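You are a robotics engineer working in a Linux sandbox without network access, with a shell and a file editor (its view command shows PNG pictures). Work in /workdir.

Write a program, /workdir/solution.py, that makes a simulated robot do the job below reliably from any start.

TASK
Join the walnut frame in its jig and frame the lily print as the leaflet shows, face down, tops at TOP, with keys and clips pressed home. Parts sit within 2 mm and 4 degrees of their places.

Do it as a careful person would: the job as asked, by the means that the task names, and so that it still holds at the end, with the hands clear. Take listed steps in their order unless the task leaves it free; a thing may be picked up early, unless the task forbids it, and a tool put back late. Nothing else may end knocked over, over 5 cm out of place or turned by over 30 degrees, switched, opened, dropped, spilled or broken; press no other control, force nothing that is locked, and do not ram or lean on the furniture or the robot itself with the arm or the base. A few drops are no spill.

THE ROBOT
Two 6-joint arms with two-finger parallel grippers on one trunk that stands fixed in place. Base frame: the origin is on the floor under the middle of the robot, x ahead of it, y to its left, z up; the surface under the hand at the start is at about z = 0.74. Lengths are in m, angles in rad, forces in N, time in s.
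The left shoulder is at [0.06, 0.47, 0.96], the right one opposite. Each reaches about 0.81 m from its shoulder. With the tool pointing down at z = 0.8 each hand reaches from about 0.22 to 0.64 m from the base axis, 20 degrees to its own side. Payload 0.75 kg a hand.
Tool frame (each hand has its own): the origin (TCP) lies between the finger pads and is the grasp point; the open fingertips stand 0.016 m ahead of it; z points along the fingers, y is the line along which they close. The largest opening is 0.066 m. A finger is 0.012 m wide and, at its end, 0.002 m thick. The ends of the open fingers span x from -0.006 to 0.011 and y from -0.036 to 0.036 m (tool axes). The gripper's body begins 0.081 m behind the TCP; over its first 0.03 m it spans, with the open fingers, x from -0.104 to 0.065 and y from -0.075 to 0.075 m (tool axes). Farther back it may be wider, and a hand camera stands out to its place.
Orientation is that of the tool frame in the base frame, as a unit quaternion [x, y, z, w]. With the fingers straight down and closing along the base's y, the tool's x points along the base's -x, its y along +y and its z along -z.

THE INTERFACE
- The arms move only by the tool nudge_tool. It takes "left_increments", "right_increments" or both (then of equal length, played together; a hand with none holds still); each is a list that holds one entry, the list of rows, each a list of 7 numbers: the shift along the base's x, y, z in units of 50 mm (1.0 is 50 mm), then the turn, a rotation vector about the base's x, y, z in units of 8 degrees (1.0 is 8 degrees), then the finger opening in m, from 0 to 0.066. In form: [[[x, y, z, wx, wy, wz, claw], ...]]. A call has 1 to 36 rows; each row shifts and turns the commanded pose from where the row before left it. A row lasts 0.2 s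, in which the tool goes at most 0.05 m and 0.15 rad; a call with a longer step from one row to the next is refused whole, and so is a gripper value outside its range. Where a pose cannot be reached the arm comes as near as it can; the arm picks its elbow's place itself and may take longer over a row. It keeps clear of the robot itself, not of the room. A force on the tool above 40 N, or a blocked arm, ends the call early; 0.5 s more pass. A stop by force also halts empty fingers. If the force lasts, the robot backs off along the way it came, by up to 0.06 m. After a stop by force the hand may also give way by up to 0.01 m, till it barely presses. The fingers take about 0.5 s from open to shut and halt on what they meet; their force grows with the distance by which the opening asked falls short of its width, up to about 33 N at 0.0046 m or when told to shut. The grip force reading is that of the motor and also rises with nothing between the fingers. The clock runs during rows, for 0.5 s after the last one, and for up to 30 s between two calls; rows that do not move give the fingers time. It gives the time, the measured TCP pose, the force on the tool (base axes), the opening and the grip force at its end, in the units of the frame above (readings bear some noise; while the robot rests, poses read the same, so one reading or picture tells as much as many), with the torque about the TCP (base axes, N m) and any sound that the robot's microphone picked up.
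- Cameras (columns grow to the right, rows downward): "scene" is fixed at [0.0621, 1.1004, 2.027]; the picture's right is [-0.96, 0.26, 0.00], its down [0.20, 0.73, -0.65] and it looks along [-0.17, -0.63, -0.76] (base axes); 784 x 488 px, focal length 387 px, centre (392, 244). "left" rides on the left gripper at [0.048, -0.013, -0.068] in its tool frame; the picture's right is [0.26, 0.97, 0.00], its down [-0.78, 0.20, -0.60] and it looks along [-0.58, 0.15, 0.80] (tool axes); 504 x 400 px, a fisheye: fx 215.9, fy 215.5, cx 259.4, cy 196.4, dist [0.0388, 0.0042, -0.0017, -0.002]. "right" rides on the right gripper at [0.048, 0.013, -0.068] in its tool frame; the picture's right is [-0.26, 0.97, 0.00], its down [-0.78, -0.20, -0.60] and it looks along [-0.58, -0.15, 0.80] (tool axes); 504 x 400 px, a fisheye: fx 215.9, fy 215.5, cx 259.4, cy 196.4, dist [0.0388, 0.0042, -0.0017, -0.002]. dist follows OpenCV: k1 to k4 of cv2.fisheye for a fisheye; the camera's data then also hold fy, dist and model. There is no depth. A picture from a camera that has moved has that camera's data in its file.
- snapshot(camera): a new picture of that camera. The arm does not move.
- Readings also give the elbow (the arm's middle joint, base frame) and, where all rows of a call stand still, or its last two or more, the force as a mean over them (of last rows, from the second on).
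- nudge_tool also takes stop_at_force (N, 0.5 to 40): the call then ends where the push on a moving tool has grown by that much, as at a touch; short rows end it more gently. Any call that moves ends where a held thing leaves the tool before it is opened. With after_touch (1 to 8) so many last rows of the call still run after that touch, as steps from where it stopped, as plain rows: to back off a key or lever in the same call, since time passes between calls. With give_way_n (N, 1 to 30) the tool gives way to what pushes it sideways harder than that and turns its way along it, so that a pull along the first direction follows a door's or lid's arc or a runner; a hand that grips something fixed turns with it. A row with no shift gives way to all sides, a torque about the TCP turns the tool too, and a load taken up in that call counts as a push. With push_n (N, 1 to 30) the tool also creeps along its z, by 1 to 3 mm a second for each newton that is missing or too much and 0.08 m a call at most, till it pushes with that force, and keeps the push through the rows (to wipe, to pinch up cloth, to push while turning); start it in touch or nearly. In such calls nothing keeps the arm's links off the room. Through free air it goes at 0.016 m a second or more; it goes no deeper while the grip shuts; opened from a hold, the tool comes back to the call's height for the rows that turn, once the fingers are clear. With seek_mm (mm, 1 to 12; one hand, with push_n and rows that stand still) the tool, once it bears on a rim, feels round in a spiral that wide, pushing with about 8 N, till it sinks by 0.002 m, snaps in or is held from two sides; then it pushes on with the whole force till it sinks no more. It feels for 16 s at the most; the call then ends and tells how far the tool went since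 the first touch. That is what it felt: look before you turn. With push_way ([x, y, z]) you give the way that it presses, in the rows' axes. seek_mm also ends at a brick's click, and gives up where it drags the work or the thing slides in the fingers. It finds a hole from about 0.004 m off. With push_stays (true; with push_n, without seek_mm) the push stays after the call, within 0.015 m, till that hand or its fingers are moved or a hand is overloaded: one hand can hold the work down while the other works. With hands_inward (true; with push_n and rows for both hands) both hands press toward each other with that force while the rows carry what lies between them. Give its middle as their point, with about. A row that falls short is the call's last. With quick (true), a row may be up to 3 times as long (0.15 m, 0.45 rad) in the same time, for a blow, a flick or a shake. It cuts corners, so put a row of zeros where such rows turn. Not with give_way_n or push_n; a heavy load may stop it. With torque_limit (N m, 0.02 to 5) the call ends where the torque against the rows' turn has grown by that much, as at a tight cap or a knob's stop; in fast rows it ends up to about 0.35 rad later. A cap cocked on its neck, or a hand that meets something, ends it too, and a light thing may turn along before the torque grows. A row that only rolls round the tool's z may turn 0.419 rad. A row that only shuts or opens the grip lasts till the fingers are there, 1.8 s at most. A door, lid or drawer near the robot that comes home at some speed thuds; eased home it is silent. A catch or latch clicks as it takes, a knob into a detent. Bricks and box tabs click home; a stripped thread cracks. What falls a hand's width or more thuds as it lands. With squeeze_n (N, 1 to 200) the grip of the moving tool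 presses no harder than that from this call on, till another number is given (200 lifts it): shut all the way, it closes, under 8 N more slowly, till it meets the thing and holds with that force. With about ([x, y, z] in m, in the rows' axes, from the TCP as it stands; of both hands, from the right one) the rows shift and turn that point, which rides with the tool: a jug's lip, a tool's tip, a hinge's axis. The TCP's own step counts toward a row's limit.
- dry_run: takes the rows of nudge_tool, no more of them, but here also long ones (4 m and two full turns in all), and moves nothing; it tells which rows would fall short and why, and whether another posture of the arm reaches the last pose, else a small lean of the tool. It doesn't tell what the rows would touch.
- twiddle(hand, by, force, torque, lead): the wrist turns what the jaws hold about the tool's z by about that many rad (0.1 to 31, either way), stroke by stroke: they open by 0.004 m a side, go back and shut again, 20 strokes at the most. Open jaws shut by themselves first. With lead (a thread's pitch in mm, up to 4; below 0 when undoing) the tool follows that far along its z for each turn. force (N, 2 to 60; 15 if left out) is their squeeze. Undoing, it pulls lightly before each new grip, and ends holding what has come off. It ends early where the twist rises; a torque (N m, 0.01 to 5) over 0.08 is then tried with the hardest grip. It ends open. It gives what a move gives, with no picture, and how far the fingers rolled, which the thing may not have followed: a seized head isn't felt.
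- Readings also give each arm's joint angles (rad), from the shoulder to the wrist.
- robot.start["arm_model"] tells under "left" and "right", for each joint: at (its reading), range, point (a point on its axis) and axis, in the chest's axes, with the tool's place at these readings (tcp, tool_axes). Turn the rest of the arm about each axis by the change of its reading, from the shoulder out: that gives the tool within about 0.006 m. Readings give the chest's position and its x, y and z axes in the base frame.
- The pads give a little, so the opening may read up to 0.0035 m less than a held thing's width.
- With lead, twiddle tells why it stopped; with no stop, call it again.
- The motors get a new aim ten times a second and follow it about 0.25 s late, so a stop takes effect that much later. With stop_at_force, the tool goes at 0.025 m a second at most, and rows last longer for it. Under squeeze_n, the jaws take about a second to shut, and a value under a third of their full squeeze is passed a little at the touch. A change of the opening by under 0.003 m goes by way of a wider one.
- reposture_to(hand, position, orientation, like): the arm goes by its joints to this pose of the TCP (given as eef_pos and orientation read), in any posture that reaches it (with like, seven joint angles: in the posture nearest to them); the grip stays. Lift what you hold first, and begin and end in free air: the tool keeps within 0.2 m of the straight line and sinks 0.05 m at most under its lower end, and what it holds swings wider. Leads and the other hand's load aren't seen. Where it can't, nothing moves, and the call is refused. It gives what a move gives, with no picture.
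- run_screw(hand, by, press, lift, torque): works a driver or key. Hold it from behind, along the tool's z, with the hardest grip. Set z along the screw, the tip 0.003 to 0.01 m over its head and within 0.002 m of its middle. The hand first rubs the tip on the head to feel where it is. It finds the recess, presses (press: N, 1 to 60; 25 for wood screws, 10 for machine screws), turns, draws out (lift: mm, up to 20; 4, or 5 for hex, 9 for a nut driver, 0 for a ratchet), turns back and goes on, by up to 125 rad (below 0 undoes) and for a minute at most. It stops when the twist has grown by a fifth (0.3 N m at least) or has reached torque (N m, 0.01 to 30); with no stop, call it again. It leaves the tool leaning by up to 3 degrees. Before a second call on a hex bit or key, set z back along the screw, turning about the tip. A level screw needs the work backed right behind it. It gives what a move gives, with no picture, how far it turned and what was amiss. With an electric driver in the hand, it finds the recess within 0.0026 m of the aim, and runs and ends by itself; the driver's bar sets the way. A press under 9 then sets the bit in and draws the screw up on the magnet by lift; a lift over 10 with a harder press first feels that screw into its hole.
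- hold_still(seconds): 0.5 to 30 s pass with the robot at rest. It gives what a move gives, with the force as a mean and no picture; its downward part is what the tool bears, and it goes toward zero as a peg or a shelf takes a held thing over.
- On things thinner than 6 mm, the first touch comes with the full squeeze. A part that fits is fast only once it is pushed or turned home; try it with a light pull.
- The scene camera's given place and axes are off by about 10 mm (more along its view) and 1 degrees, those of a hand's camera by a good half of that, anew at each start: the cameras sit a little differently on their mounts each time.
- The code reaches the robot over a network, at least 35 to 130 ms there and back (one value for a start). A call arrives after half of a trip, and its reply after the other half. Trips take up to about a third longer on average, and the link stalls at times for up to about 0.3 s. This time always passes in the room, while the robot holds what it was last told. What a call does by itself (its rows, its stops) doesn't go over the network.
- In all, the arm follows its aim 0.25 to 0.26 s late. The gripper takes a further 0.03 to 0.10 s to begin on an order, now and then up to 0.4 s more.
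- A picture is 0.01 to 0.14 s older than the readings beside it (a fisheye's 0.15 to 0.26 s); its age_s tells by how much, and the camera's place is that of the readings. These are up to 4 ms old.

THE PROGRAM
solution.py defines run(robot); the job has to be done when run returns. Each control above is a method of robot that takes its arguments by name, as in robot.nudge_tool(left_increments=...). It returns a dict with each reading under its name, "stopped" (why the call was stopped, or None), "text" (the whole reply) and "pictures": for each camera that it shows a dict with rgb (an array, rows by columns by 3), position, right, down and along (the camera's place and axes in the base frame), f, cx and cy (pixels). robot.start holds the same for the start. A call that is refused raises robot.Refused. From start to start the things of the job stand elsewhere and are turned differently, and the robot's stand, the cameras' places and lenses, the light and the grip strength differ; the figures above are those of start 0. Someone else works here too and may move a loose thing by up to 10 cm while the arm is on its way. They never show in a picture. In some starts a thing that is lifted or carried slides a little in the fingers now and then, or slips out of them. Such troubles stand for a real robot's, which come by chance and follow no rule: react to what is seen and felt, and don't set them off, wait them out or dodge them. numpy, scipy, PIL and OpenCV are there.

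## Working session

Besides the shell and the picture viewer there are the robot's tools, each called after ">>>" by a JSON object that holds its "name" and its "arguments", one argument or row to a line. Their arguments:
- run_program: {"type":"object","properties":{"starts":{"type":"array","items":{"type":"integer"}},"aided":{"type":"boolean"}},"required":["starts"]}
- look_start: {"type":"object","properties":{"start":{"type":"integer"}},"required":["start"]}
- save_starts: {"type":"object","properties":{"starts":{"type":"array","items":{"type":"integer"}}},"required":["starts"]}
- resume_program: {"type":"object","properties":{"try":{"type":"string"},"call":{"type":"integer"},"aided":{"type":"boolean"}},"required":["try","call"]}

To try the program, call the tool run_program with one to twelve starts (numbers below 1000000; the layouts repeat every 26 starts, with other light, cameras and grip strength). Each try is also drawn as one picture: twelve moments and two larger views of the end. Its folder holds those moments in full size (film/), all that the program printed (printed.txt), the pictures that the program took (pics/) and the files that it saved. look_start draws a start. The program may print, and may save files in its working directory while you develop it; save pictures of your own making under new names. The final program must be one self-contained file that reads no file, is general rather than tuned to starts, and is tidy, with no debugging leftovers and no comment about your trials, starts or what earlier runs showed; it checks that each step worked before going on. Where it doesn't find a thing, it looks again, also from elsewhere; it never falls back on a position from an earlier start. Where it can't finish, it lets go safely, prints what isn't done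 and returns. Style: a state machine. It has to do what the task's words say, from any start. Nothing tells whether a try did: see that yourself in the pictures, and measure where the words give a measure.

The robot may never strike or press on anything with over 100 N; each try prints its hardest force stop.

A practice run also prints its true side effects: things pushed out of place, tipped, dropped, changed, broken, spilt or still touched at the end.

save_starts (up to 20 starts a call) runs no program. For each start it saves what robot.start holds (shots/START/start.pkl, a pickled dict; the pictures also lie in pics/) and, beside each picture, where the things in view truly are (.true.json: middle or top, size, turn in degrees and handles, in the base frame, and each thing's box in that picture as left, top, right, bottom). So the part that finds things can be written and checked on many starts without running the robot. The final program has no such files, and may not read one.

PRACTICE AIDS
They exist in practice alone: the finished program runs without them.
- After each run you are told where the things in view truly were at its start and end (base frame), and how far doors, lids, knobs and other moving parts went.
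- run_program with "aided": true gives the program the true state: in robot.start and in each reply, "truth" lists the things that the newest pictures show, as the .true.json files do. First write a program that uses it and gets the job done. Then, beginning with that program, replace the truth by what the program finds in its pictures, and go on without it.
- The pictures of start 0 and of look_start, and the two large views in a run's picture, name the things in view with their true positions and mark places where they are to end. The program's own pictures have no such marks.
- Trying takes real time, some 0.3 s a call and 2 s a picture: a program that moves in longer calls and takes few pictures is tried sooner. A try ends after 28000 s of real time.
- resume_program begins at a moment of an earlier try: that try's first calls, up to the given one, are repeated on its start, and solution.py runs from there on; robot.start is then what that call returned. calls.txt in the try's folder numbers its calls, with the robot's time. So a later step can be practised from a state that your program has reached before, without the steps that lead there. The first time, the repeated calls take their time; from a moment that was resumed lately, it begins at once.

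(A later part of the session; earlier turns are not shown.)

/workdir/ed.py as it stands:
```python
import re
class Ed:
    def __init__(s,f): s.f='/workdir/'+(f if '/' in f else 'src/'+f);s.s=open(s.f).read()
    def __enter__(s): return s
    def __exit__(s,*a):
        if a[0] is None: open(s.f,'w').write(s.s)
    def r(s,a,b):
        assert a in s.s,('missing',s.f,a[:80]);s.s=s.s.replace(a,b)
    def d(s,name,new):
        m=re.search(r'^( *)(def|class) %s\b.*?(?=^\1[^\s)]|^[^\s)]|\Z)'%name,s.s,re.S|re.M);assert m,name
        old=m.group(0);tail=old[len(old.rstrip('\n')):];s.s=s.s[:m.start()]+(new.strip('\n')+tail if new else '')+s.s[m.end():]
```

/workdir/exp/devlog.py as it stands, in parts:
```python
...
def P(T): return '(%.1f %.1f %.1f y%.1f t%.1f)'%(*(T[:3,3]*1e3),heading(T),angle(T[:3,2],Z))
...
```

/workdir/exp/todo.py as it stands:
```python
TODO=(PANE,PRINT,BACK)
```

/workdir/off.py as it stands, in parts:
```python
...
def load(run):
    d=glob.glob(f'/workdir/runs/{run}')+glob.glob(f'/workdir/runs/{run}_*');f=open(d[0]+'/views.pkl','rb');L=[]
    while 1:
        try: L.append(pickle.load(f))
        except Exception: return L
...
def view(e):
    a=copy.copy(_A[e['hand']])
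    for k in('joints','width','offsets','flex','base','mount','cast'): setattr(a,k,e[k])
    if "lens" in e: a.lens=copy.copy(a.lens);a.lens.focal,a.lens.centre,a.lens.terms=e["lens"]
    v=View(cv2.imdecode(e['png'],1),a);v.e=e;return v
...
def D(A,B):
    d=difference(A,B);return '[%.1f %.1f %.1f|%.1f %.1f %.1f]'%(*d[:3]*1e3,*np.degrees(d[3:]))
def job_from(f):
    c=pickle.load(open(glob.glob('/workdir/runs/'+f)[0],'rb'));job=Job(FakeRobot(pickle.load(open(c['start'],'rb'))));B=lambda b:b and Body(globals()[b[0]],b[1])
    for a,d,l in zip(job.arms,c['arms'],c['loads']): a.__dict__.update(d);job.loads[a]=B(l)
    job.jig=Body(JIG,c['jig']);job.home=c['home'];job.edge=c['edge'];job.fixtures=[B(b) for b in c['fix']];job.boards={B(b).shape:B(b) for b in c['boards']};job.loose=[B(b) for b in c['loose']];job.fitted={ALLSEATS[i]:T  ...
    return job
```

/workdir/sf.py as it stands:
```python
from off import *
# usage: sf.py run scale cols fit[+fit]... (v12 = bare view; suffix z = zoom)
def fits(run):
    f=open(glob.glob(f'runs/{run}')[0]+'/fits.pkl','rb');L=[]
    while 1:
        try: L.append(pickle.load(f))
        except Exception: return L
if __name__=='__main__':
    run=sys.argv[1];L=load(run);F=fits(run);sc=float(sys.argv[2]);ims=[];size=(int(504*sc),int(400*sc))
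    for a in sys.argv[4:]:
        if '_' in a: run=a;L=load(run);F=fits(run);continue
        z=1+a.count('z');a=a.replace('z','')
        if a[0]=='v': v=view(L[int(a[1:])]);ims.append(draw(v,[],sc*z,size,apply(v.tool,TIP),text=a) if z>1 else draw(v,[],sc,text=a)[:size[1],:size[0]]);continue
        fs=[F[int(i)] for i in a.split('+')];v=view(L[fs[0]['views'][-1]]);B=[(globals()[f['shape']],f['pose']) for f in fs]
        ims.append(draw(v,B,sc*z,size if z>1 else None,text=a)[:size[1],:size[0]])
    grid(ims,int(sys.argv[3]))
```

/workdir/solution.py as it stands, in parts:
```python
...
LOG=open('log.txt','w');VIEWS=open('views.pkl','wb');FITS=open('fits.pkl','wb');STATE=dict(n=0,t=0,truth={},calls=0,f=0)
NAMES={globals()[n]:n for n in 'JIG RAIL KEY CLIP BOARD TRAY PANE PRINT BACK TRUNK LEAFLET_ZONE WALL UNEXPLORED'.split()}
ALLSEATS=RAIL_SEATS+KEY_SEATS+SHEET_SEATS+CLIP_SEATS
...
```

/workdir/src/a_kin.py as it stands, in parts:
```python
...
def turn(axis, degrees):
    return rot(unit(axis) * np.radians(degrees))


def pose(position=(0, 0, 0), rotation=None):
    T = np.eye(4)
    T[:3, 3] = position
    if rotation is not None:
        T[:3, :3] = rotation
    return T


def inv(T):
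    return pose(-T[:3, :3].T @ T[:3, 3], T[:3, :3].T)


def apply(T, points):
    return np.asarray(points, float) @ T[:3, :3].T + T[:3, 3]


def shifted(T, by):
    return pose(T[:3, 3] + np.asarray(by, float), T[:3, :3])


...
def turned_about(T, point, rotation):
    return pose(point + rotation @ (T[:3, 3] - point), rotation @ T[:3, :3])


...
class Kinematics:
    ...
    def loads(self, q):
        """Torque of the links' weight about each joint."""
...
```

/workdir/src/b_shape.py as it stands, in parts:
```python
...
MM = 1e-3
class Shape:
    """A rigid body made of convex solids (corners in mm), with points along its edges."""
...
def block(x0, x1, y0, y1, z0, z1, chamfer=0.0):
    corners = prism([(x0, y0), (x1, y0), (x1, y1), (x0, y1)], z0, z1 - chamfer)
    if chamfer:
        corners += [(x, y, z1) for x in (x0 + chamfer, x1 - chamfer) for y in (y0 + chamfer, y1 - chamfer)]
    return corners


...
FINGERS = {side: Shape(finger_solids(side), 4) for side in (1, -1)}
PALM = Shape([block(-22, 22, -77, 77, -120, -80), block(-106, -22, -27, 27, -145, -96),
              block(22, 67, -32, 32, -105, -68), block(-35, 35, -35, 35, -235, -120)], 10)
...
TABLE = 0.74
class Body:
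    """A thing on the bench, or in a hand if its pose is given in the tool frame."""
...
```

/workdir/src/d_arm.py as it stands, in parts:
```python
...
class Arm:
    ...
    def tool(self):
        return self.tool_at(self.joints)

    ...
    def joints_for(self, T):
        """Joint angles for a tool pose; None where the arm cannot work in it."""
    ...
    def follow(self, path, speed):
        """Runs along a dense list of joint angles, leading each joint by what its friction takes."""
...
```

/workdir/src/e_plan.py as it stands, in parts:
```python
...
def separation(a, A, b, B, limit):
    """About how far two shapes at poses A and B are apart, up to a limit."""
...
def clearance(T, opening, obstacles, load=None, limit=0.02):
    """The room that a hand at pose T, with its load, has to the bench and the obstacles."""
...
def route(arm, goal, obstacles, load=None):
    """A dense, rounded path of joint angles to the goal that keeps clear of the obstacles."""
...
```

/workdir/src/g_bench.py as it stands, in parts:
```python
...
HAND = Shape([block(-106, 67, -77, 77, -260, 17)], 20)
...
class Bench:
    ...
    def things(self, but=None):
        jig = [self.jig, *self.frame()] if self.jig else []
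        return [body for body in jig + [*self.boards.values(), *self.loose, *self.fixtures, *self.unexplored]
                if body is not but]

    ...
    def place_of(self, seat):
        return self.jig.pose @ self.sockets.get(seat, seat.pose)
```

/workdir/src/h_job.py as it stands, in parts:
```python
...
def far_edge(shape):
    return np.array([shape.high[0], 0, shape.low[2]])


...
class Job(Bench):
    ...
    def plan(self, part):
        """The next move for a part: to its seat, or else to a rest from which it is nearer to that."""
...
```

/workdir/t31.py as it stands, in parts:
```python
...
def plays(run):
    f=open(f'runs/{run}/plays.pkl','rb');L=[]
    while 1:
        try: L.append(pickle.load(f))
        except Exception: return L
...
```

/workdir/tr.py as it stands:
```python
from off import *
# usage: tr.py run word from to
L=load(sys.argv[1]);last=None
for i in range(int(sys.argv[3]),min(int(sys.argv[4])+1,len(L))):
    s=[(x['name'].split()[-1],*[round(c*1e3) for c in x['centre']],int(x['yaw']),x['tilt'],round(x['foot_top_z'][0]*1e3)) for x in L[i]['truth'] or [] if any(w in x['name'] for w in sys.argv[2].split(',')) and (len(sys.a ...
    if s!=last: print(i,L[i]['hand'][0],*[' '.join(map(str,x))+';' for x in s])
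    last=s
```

>>> {"name": "resume_program", "arguments": {
  "try": "015_start0",
  "call": 244,
  "aided": true
}}

```text
start 0: the program ran to its end; ended at 385 s after 16 calls; force stops 0; side effects: join jig was pushed out of place; join glazing is still touched; picture: runs/024_start0/film.png
truly, at the start (base frame, m): mitred rail middle [0.516, -0.542, 0.752], turned -23.0 degrees; mitred rail middle [0.549, -0.291, 0.763], turned -174.0 degrees; mitred rail middle [0.515, -0.412, 0.763], turned -13.0 degrees; mitred rail middle [0.501, -0.471, 0.763], turned -13.0 degrees; acrylic pane middle [0.497, 0.249, 0.831], turned -90.0 degrees; lily pond print middle [0.56, 0.249, 0.831], turned -90.0 degrees; hardboard back middle [0.626, 0.249, 0.831], turned -90.0 degrees; dovetail key middle [0.325, 0.35, 0.748], turned 138.0 degrees; retaining clip middle [0.445, 0.31, 0.761], turned 69.0 degrees; dovetail key middle [0.342, 0.278, 0.759], turned -57.0 degrees; retaining clip middle [0.428, 0.274, 0.761], turned -90.0 degrees; dovetail key middle [0.325, 0.229, 0.748], turned -126.0 degrees; retaining clip middle [0.428, 0.224, 0.761], turned -90.0 degrees; dovetail key middle [0.406, 0.143, 0.759], turned 131.0 degrees; retaining clip middle [0.465, 0.154, 0.758], turned -23.0 degrees; squaring jig middle [0.5, -0.066, 0.755], turned -90.0 degrees
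truly, at the end (base frame, m): mitred rail middle [0.333, -0.065, 0.769], turned -92.0 degrees; mitred rail middle [0.515, -0.07, 0.769], turned 88.0 degrees; mitred rail middle [0.421, -0.158, 0.769], turned -2.0 degrees; mitred rail middle [0.427, 0.023, 0.769], turned 178.0 degrees; acrylic pane middle [0.497, 0.252, 0.871], turned -90.0 degrees; lily pond print middle [0.56, 0.249, 0.831], turned -90.0 degrees; hardboard back middle [0.627, 0.249, 0.831], turned -90.0 degrees; dovetail key middle [0.325, 0.35, 0.748], turned 138.0 degrees; retaining clip middle [0.445, 0.31, 0.761], turned 69.0 degrees; dovetail key middle [0.342, 0.278, 0.759], turned -57.0 degrees; retaining clip middle [0.429, 0.274, 0.761], turned -90.0 degrees; dovetail key middle [0.325, 0.229, 0.748], turned -126.0 degrees; retaining clip middle [0.429, 0.224, 0.761], turned -90.0 degrees; dovetail key middle [0.406, 0.143, 0.759], turned 131.0 degrees; retaining clip middle [0.465, 0.154, 0.758], turned -23.0 degrees; sheet board middle [0.495, 0.249, 0.756], turned -90.0 degrees
Setback('the left arm finds no way')
```

```bash
cd /workdir && grep -v track_rails runs/024_start0/log.txt; python3 tr.py 024_start0 pane,print,back,jig 0 99 j
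```

```text
 360 c244 v-1 RESUMED 359.6 359.6
 368 c247 v0   f0 track_board BOARD 0.62 205 [1.7 -0.3 -0.6|-0.0 -0.1 0.2]
 368 c247 v0 PLAN PANE (500.6 247.8 829.9 y-12.9 t89.9) left cost 1.77 w 2/34 lean 10>36 seat 8 0.2s
 371 c250 v1   f1 track_board BOARD 0.59 185 [-1.3 0.1 -0.6|0.0 -0.1 -0.1]
 376 c254 v1   grip 1.7
 384 c259 v3   f2 track_jig None 0.7 782 [0.2 0.1 0.1|-0.0 -0.0 0.2]
 385 c260 v3 SETBACK the left arm finds no way
 385 c260 v3 File "solution.py", line 1968, in run
    try: job.advance(S)
         ~~~~~~~~~~~^^^
  File "solution.py", line 1860, in advance
    (self.set_down if not move.target.seat else self.seat_rail if shape is RAIL else self.lay_sheet if shape in SHEETS else self.plug)(arm, move.target)
    ~~~~~~~~~~~~~~~~~~~~~~~~~~~~~~~~~~~~~~~~~~~~~~~~~~~~~~~~~~~~~~~~~~~~~~~~~~~~~~~~~~~~~~~~~~~~~~~~~~~~~~~~~~~~~~~~~~~~~~~~~~~~~~~~~~^^^^^^^^^^^^^^^^^^
  File "solution.py", line 1792, in lay_sheet
    self.stand_sheet(arm, target)
    ~~~~~~~~~~~~~~~~^^^^^^^^^^^^^
  File "solution.py", line 1779, in stand_sheet
    raise Setback("the %s arm finds no way" % arm.hand)
<run_path>.Setback: the left arm finds no way

0 l
```

```bash
cd /workdir && sed -i "s/'JIG RAIL KEY/'FRAME JIG RAIL KEY/" exp/devlog.py && cat > t39.py <<'EOF'
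from off import *
L=load('024_start0');job=job_from('015_start0/ck_RAIL.pkl')
f=open('runs/024_start0/plays.pkl','rb');Q={}
while 1:
    try: p=pickle.load(f);Q[p['hand']]=p['q']
    except Exception: break
pane=next(b for b in job.loose if b.shape is PANE);m=job.plan(pane);job.loose.remove(pane)
for a in job.arms: a.joints=Q[a.hand];print(a.hand,a.joints,P(a.tool),a.tool[:3,2])
a=job.left;a.opening=0;a.width=.002;ld=Body(PANE,inv(m.grasp.tool))
seat=job.place_of(m.target.seat);aside=seat[:3,1];corner=apply(seat,far_edge(PANE))+.0795*aside
c=shifted(turned_about(m.target.pose,corner,turn(np.cross(Z,aside),4)),.039*Z)@m.grasp.tool
print(a.joints_for(c),P(c),clearance(c,0,job.things(),ld),clearance(c,0,[Body(HAND,job.right.tool)],ld))
EOF
python3 t39.py
```

```text
left [ 0.41  0.45  1.33  0.13  1.32 -1.22] (498.6 248.4 949.7 y90.1 t170.4) [ 0.   -0.17 -0.99]
right [ 0.41  0.46  1.35  0.46  1.21 -1.84] (496.2 -199.2 959.0 y-58.7 t150.1) [-0.07  0.49 -0.87]
[ 1.12  0.73  0.98 -0.54  0.98 -0.35] (409.5 -62.4 946.2 y82.4 t142.4) 0.02 0.02
```

```bash
cd /workdir && cat >> t39.py <<'EOF'
H=[Body(HAND,job.right.tool)]
print(route(a,c,job.things(),ld) is not None,route(a,c,job.things()+H,ld) is not None, clearance(c,0,H,ld,.1))
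print(corner, TABLE+.036-corner[2])
EOF
python3 t39.py; grep -n "def holding" -A6 src/h_job.py; tail -3 runs/024_start0/calls.txt | cut -c1-300
```

```text
left [ 0.41  0.45  1.33  0.13  1.32 -1.22] (498.6 248.4 949.7 y90.1 t170.4) [ 0.   -0.17 -0.99]
right [ 0.41  0.46  1.35  0.46  1.21 -1.84] (496.2 -199.2 959.0 y-58.7 t150.1) [-0.07  0.49 -0.87]
[ 1.12  0.73  0.98 -0.54  0.98 -0.35] (409.5 -62.4 946.2 y82.4 t142.4) 0.02 0.02
True False 0.024984293583109968
[0.51 0.01 0.77] 0.0029637645547752056
212:        def holding(T, by):
213-            return shifted(T, by * MM) @ inv(load.pose)
214-
215-        arm.reset_aim()
216-        if not self.travel(arm, holding(canted, 35 * Z)):
217-            raise Setback("the %s arm finds no way" % arm.hand)
218-        self.watch_sheet(arm, empty)
258 384.2 s nudge_tool
259 384.2 s snapshot
260 385.1 s reposture_to
```

```bash
cd /workdir && cat > /tmp/p.py <<'EOF'
import sys;sys.path.insert(0,'/workdir')
from ed import *
with Ed('e_plan.py') as e:
    e.d('clearance','''
def hand_at(T, opening, load):
    """The bodies that make up a hand with its load."""
    fingers = [Body(FINGERS[side], T @ pose(Y * side * opening / 2)) for side in (1, -1)]
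    return fingers + [Body(PALM, T)] + ([Body(load.shape, T @ load.pose)] if load else [])


def clearance(T, opening, obstacles, load=None, limit=0.02):
    """The room that a hand at pose T, with its load, has to the bench and the obstacles."""
    room = limit
    for shape, at in hand_at(T, opening, load):
        margin = 6 * MM * (shape is PALM)
        room = min(room, apply(at, shape.vertices)[:, 2].min() - TABLE - margin)
        for other in obstacles:
            if room < 0:
                return room
            room = min(room, separation(shape, at, *other, room + margin) - margin)
    return room
''')
with Ed('g_bench.py') as e:
    e.r("HAND = Shape([block(-106, 67, -77, 77, -260, 17)], 20)\n","")
    e.d('travel','''
    def travel(self, arm, T):
        other = self.other(arm)
        path = route(arm, T, self.things() + hand_at(other.tool, other.width, self.loads[other]), self.loads[arm])
        if path is not None:
            arm.follow(path, 0.15 if self.loads[arm] else 0.22)
        return path is not None
''')
with Ed('h_job.py') as e:
    e.r("(0.27, 30, 55, -20)","(0.27, 35, 55, -20)")
EOF
python3 /tmp/p.py; ./mk.sh exp/e8.py exp/todo.py
```

```text
(no output)
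```

>>> {"name": "resume_program", "arguments": {
  "try": "015_start0",
  "call": 244,
  "aided": true
}}

```text
start 0: the program ran to its end; ended at 689 s after 222 calls; force stops 0; side effects: join jig was pushed out of place; picture: runs/025_start0/film.png
truly, at the start (base frame, m): mitred rail middle [0.516, -0.542, 0.752], turned -23.0 degrees; mitred rail middle [0.549, -0.291, 0.763], turned -174.0 degrees; mitred rail middle [0.515, -0.412, 0.763], turned -13.0 degrees; mitred rail middle [0.501, -0.471, 0.763], turned -13.0 degrees; acrylic pane middle [0.497, 0.249, 0.831], turned -90.0 degrees; lily pond print middle [0.56, 0.249, 0.831], turned -90.0 degrees; hardboard back middle [0.626, 0.249, 0.831], turned -90.0 degrees; dovetail key middle [0.325, 0.35, 0.748], turned 138.0 degrees; retaining clip middle [0.445, 0.31, 0.761], turned 69.0 degrees; dovetail key middle [0.342, 0.278, 0.759], turned -57.0 degrees; retaining clip middle [0.428, 0.274, 0.761], turned -90.0 degrees; dovetail key middle [0.325, 0.229, 0.748], turned -126.0 degrees; retaining clip middle [0.428, 0.224, 0.761], turned -90.0 degrees; dovetail key middle [0.406, 0.143, 0.759], turned 131.0 degrees; retaining clip middle [0.465, 0.154, 0.758], turned -23.0 degrees; squaring jig middle [0.5, -0.066, 0.755], turned -90.0 degrees
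truly, at the end (base frame, m): mitred rail middle [0.333, -0.065, 0.769], turned -92.0 degrees; mitred rail middle [0.515, -0.07, 0.769], turned 88.0 degrees; mitred rail middle [0.422, -0.158, 0.769], turned -2.0 degrees; mitred rail middle [0.427, 0.023, 0.769], turned 178.0 degrees; hardboard back middle [0.425, -0.068, 0.78], turned -92.0 degrees; dovetail key middle [0.325, 0.35, 0.748], turned 138.0 degrees; retaining clip middle [0.445, 0.31, 0.761], turned 69.0 degrees; dovetail key middle [0.342, 0.278, 0.759], turned -57.0 degrees; retaining clip middle [0.429, 0.274, 0.761], turned -90.0 degrees; dovetail key middle [0.325, 0.229, 0.748], turned -126.0 degrees; retaining clip middle [0.429, 0.224, 0.761], turned -90.0 degrees; dovetail key middle [0.406, 0.143, 0.759], turned 131.0 degrees; retaining clip middle [0.465, 0.154, 0.758], turned -23.0 degrees; squaring jig middle [0.424, -0.067, 0.755], turned -92.0 degrees; moulding board middle [0.521, -0.383, 0.745], turned -103.0 degrees; sheet board middle [0.495, 0.249, 0.756], turned -90.0 degrees
```

```bash
cd /workdir && grep -v track_rails runs/025_start0/log.txt; python3 tr.py 025_start0 pane,print,back,jig 0 99 j
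```

```text
 360 c244 v-1 RESUMED 359.6 359.6
 368 c247 v0   f0 track_board BOARD 0.63 206 [2.0 0.5 -0.6|-0.0 -0.1 0.3]
 368 c247 v0 PLAN PANE (500.9 248.5 829.9 y-4.1 t89.9) left cost 1.77 w 2/34 lean 10>36 seat 8 0.2s
 371 c250 v1   f1 track_board BOARD 0.54 163 [0.3 -1.8 -0.8|-0.0 -0.1 0.1]
 377 c255 v1   grip 1.4
 385 c260 v3   f2 track_jig FRAME 0.68 802 [-0.0 -0.4 0.0|-0.0 -0.0 0.2]
 390 c263 v4   f3 watch_sheet PANE 0.57 267 [-1.1 -0.7 1.2|0.7 0.4 0.1]
 393 c265 v5   f4 watch_sheet PANE 0.57 267 [2.0 -3.5 0.6|-0.4 -0.2 0.5]
 429 c290 v13 TOUCH [0.2 0.3 1.3|0.2 -0.0 -0.1]
 436 c295 v13 TOUCH [0.4 -0.3 0.3|-0.1 0.2 -0.0]
 445 c300 v15   f5 track_jig FRAME 0.63 1282 [-0.7 0.1 0.0|-0.0 -0.0 -0.0]
 445 c300 v15 RAILS ['[-0.5 0.4 -0.0|0.0 -0.0 0.0]', '[0.2 0.0 -0.0|-0.0 0.0 -0.4]', '[0.5 0.4 0.0|-0.0 -0.0 -0.1]', '[0.5 0.4 0.0|0.0 -0.0 -0.4]']
 446 c301 v15 CHECKPOINT PANE 301
 453 c304 v16   f10 track_board BOARD 0.65 228 [-0.9 1.3 -0.5|0.0 -0.1 -0.4]
 453 c304 v16 PLAN PRINT (563.2 248.1 830.1 y2.0 t89.9) left cost 1.73 w 3/35 lean 10>36 seat 9 0.1s
 457 c307 v17   f11 track_board BOARD 0.41 198 [-1.5 -1.1 -0.2|0.0 -0.2 0.1]
 464 c312 v17   grip 1.8
 472 c317 v19   f12 track_jig FRAME 0.64 803 [0.5 0.3 0.2|0.0 0.0 -0.0]
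 477 c320 v20   f13 watch_sheet PRINT 0.8 267 [-0.3 -1.2 1.5|0.4 0.0 -0.2]
 479 c322 v21   f14 watch_sheet PRINT 0.78 267 [-0.2 -0.1 -0.1|0.3 0.1 0.0]
 513 c345 v29 TOUCH [0.7 1.0 14.2|0.4 -0.2 0.0]
 520 c350 v29 TOUCH [-0.1 0.2 -0.1|0.2 -0.1 -0.1]
 526 c354 v29 TOUCH [0.9 1.6 6.0|0.5 -0.4 -0.3]
 533 c359 v29 TOUCH [0.5 1.2 0.6|0.2 -0.0 -0.1]
 539 c364 v29 TOUCH [-0.2 0.7 0.5|-0.0 -0.2 0.2]
 550 c373 v30 TOUCH [0.0 0.5 1.0|0.3 0.0 -0.1]
 554 c375 v30 TOUCH [1.1 0.6 13.9|0.4 -0.3 0.1]
 561 c380 v30 TOUCH [0.2 0.6 0.6|0.3 -0.3 0.1]
 566 c383 v30 TOUCH [0.5 0.7 9.3|0.3 -0.2 0.1]
 572 c388 v30 TOUCH [1.4 1.8 0.8|0.3 -0.3 0.2]
 583 c397 v31 TOUCH [0.5 -0.3 0.7|0.2 -0.1 0.0]
 590 c402 v31 TOUCH [0.4 -0.5 -0.1|0.1 -0.1 -0.0]
 599 c407 v33   f15 track_jig FRAME 0.65 990 [-0.5 -0.0 0.0|-0.0 -0.0 0.0]
 599 c407 v33 RAILS ['[0.9 -0.0 0.0|0.0 0.0 0.6]', '[-0.0 -0.6 0.0|-0.0 0.0 -0.4]', '[0.4 0.3 0.0|0.0 0.0 -0.2]', '[-0.7 0.9 0.0|-0.0 -0.0 -0.3]']
 600 c408 v33 CHECKPOINT PRINT 408
 608 c411 v34   f20 track_board BOARD 0.61 281 [1.0 1.1 -0.6|0.0 -0.1 0.2]
 608 c411 v34 PLAN BACK (627.2 248.9 830.1 y7.6 t89.9) left cost 3.19 w 4/36 lean 20>40 seat 10 0.1s
 612 c414 v35   f21 track_board BOARD 0.57 170 [-0.3 -2.3 -0.3|0.0 -0.1 -0.2]
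 619 c419 v35   grip 3.1
 627 c424 v37   f22 track_jig FRAME 0.71 653 [-0.0 -0.3 0.2|0.0 -0.0 0.0]
 632 c427 v38   f23 watch_sheet BACK 0.74 267 [1.6 1.2 3.2|-0.6 -4.0 1.1]
 634 c429 v39   f24 watch_sheet BACK 0.79 267 [-0.6 -0.2 -0.6|0.2 0.3 0.1]
 672 c455 v47 TOUCH [1.6 1.9 1.0|0.7 -0.3 0.1]
 679 c460 v47 TOUCH [1.1 0.4 -0.3|0.2 -0.3 -0.2]
 688 c465 v49   f25 track_jig FRAME 0.7 940 [-0.1 0.5 0.0|-0.0 -0.0 -0.1]
 688 c465 v49 RAILS ['[-0.1 -0.2 -0.0|0.0 -0.0 0.3]', '[0.2 0.2 -0.0|-0.0 0.0 -0.3]', '[-0.6 -0.3 0.0|-0.0 -0.0 -0.1]', '[0.1 0.1 0.0|0.0 -0.0 -0.2]']
 689 c466 v49 CHECKPOINT BACK 466
0 l
4 r pane 452 -64 882 -92 55 811; jig 424 -67 755 -92 0 740;
5 r pane 452 -67 858 -92 55 787; jig 424 -67 755 -92 0 740;
6 r pane 451 -63 844 -92 55 773; jig 424 -67 755 -92 0 740;
7 r pane 447 -66 838 -93 55 772; jig 424 -67 755 -92 0 740;
8 r pane 455 -66 838 -93 55 772; jig 424 -67 755 -92 0 740;
9 r pane 426 -68 785 -92 9 772; jig 424 -67 755 -92 0 740;
10 r pane 426 -68 781 -92 6 772; jig 424 -67 755 -92 0 740;
11 r pane 425 -68 773 -92 0 772; jig 424 -67 755 -92 0 740;
14 r pane 425 -67 773 -92 0 772; jig 424 -67 755 -92 0 740;
16 l pane 425 -67 773 -92 0 772;
18 r pane 425 -67 773 -92 0 772; jig 424 -67 755 -92 0 740;
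20 r pane 425 -67 773 -92 0 772; print 452 -64 881 -92 56 809; jig 424 -67 755 -92 0 740;
21 r pane 425 -67 773 -92 0 772; print 453 -65 857 -91 55 786; jig 424 -67 755 -92 0 740;
22 r pane 425 -67 773 -92 0 772; print 453 -65 846 -92 55 774; jig 424 -67 755 -92 0 740;
23 r pane 425 -67 773 -92 0 772; print 452 -66 842 -92 55 775; jig 424 -67 755 -92 0 740;
24 r pane 425 -67 773 -92 0 772; print 458 -68 841 -92 55 774; jig 424 -67 755 -92 0 740;
25 r pane 425 -67 773 -92 0 772; print 426 -68 786 -92 8 774; jig 424 -67 755 -92 0 740;
26 r pane 425 -67 773 -92 0 772; print 426 -68 784 -92 6 774; jig 424 -67 755 -92 0 740;
27 r pane 425 -67 773 -92 0 772; print 425 -68 776 -92 0 774; jig 424 -67 755 -92 0 740;
30 r pane 425 -67 773 -92 0 772; print 425 -68 775 -92 0 774; jig 424 -67 755 -92 0 740;
31 r pane 425 -67 773 -92 0 772; print 425 -66 776 -92 0 774; jig 424 -67 755 -92 0 740;
34 l pane 425 -67 773 -92 0 772; print 425 -66 776 -92 0 774;
36 r pane 425 -67 773 -92 0 772; print 425 -66 776 -92 0 774; jig 424 -67 755 -92 0 740;
38 r pane 425 -67 773 -92 0 772; print 425 -66 776 -92 0 774; back 458 -62 886 -91 51 816; jig 424 -67 755 -92 0 740;
39 r pane 425 -67 773 -92 0 772; print 425 -66 776 -92 0 774; back 455 -68 862 -92 56 789; jig 424 -67 755 -92 0 740;
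40 r pane 425 -67 773 -92 0 772; print 425 -66 775 -92 0 774; back 456 -67 849 -92 55 777; jig 424 -67 755 -92 0 740;
41 r pane 425 -67 773 -92 0 772; print 425 -66 775 -92 0 774; back 455 -67 845 -92 55 777; jig 424 -67 755 -92 0 740;
42 r pane 425 -67 773 -92 0 772; print 425 -66 776 -92 0 774; back 460 -69 846 -92 56 778; jig 424 -67 755 -92 0 740;
43 r pane 425 -67 773 -92 0 772; print 425 -66 775 -92 0 774; back 426 -69 790 -92 7 777; jig 424 -67 755 -92 0 740;
44 r pane 425 -67 773 -92 0 772; print 425 -66 775 -92 0 774; back 425 -68 786 -92 4 777; jig 424 -67 755 -92 0 740;
45 r pane 425 -67 773 -92 0 772; print 425 -66 776 -92 0 774; back 425 -68 780 -92 0 777; jig 424 -67 755 -92 0 740;
```

```bash
cd /workdir && awk '$2>=286 && $2<=296 || $2>=343 && $2<=355 || $2>=374 && $2<=384 || $1==343|| $1==344 || $1==374' runs/025_start0/res.txt | cut -c1-130; python3 sf.py 025_start0 1 3 2 4 v9 14 24 25; python3 - <<'EOF'
from off import *
L=load('025_start0')
for a in (2,18,36):
    A,B,C=[view(L[a+i]) for i in range(3)]
    g=lambda v:v.image[:220,40:200].mean(2)
    print(np.round(cv2.phaseCorrelate(g(A),g(B))[0],2),np.round(cv2.phaseCorrelate(g(B),g(C))[0],2),D(A.camera,B.camera))
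EOF
```

```text
push 288 [0.4 0.6 22.2|-0.0 -0.0 0.0] 0.0 [ -6.5 -10.5   2.6]
push 289 [-0.5 0.0 16.0|0.1 0.1 -0.0] 0.9 [0.1 2.5 4.3]
push 290 [0.2 0.3 13.3|0.2 -0.0 -0.1] 0.0 [-3.  -4.8  6.6]
push 292 [-1.2 -0.9 21.8|-0.1 0.1 0.1] 0.0 [-6.5 -6.1  2.9]
push 293 [0.6 -0.1 18.3|0.0 -0.0 0.0] 0.0 [-9.4 -9.   2.8]
push 294 [0.3 -0.2 12.5|-0.1 0.2 -0.0] 1.5 [2.8 1.8 3.5]
push 295 [0.4 -0.3 12.3|-0.1 0.2 -0.0] 0.7 [-6.6 -6.1 10.3]
343 r travel go [ 1.  1.  1.  1. -4. -2.] [-0.5  0.9 -0.4]
344 r line touch [-0. -3.  3.  1.  3. -2.] [-0.6 -1.   0.4]
push 345 [0.7 1.0 26.2|0.4 -0.2 0.0] 0.0 [ 0.1 -1.   2.6]
push 347 [-1.0 -0.1 23.3|0.2 0.0 0.0] 0.0 [0.  0.2 4.5]
push 348 [0.1 -0.4 18.4|-0.0 -0.1 0.1] 0.0 [-9.1 -8.7  3.5]
push 349 [1.2 0.5 15.2|0.2 -0.3 -0.1] 0.2 [2.5 2.1 3.6]
push 350 [-0.1 0.2 11.9|0.2 -0.1 -0.1] 1.9 [3.2 2.4 8.5]
push 352 [-1.2 -0.2 22.7|-0.0 0.2 -0.1] 0.0 [1.  1.  4.5]
push 353 [0.0 1.2 20.0|0.3 -0.3 0.2] 0.0 [-5.6 -6.6  3.6]
push 354 [0.9 1.6 18.0|0.5 -0.4 -0.3] 1.7 [1.  2.2 4. ]
374 r line touch [-1. -2.  3.  0. -3. -5.] [ 0.3 -0.4  0.4]
push 375 [1.1 0.6 25.9|0.4 -0.3 0.1] 0.0 [-0.2  0.3  3.5]
push 377 [-0.9 0.0 23.6|0.1 0.1 -0.1] 0.0 [-2.8 -3.5  3.4]
push 378 [0.8 0.5 20.5|-0.1 -0.2 0.4] 0.0 [ -9.8 -10.2   1.7]
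push 379 [-0.8 -1.2 13.7|0.1 0.1 -0.3] 1.4 [1.1 2.1 3.4]
push 380 [0.2 0.6 12.6|0.3 -0.3 0.1] 0.1 [ -9.4 -11.4   5.8]
push 382 [0.3 0.7 25.5|0.2 -0.2 0.2] 0.0 [0.  1.2 3.9]
push 383 [0.5 0.7 21.3|0.3 -0.2 0.1] 1.6 [1.4 1.1 4.1]
[0.02 0.45] [0.07 0.32] [0.0 0.0 0.0|0.0 0.0 0.0]
[-0.02  0.48] [0.05 0.36] [0.1 -0.0 -0.0|0.0 -0.0 -0.0]
[-0.02  0.43] [0.28 0.1 ] [0.0 0.0 -0.2|-0.0 0.0 -0.0]
```

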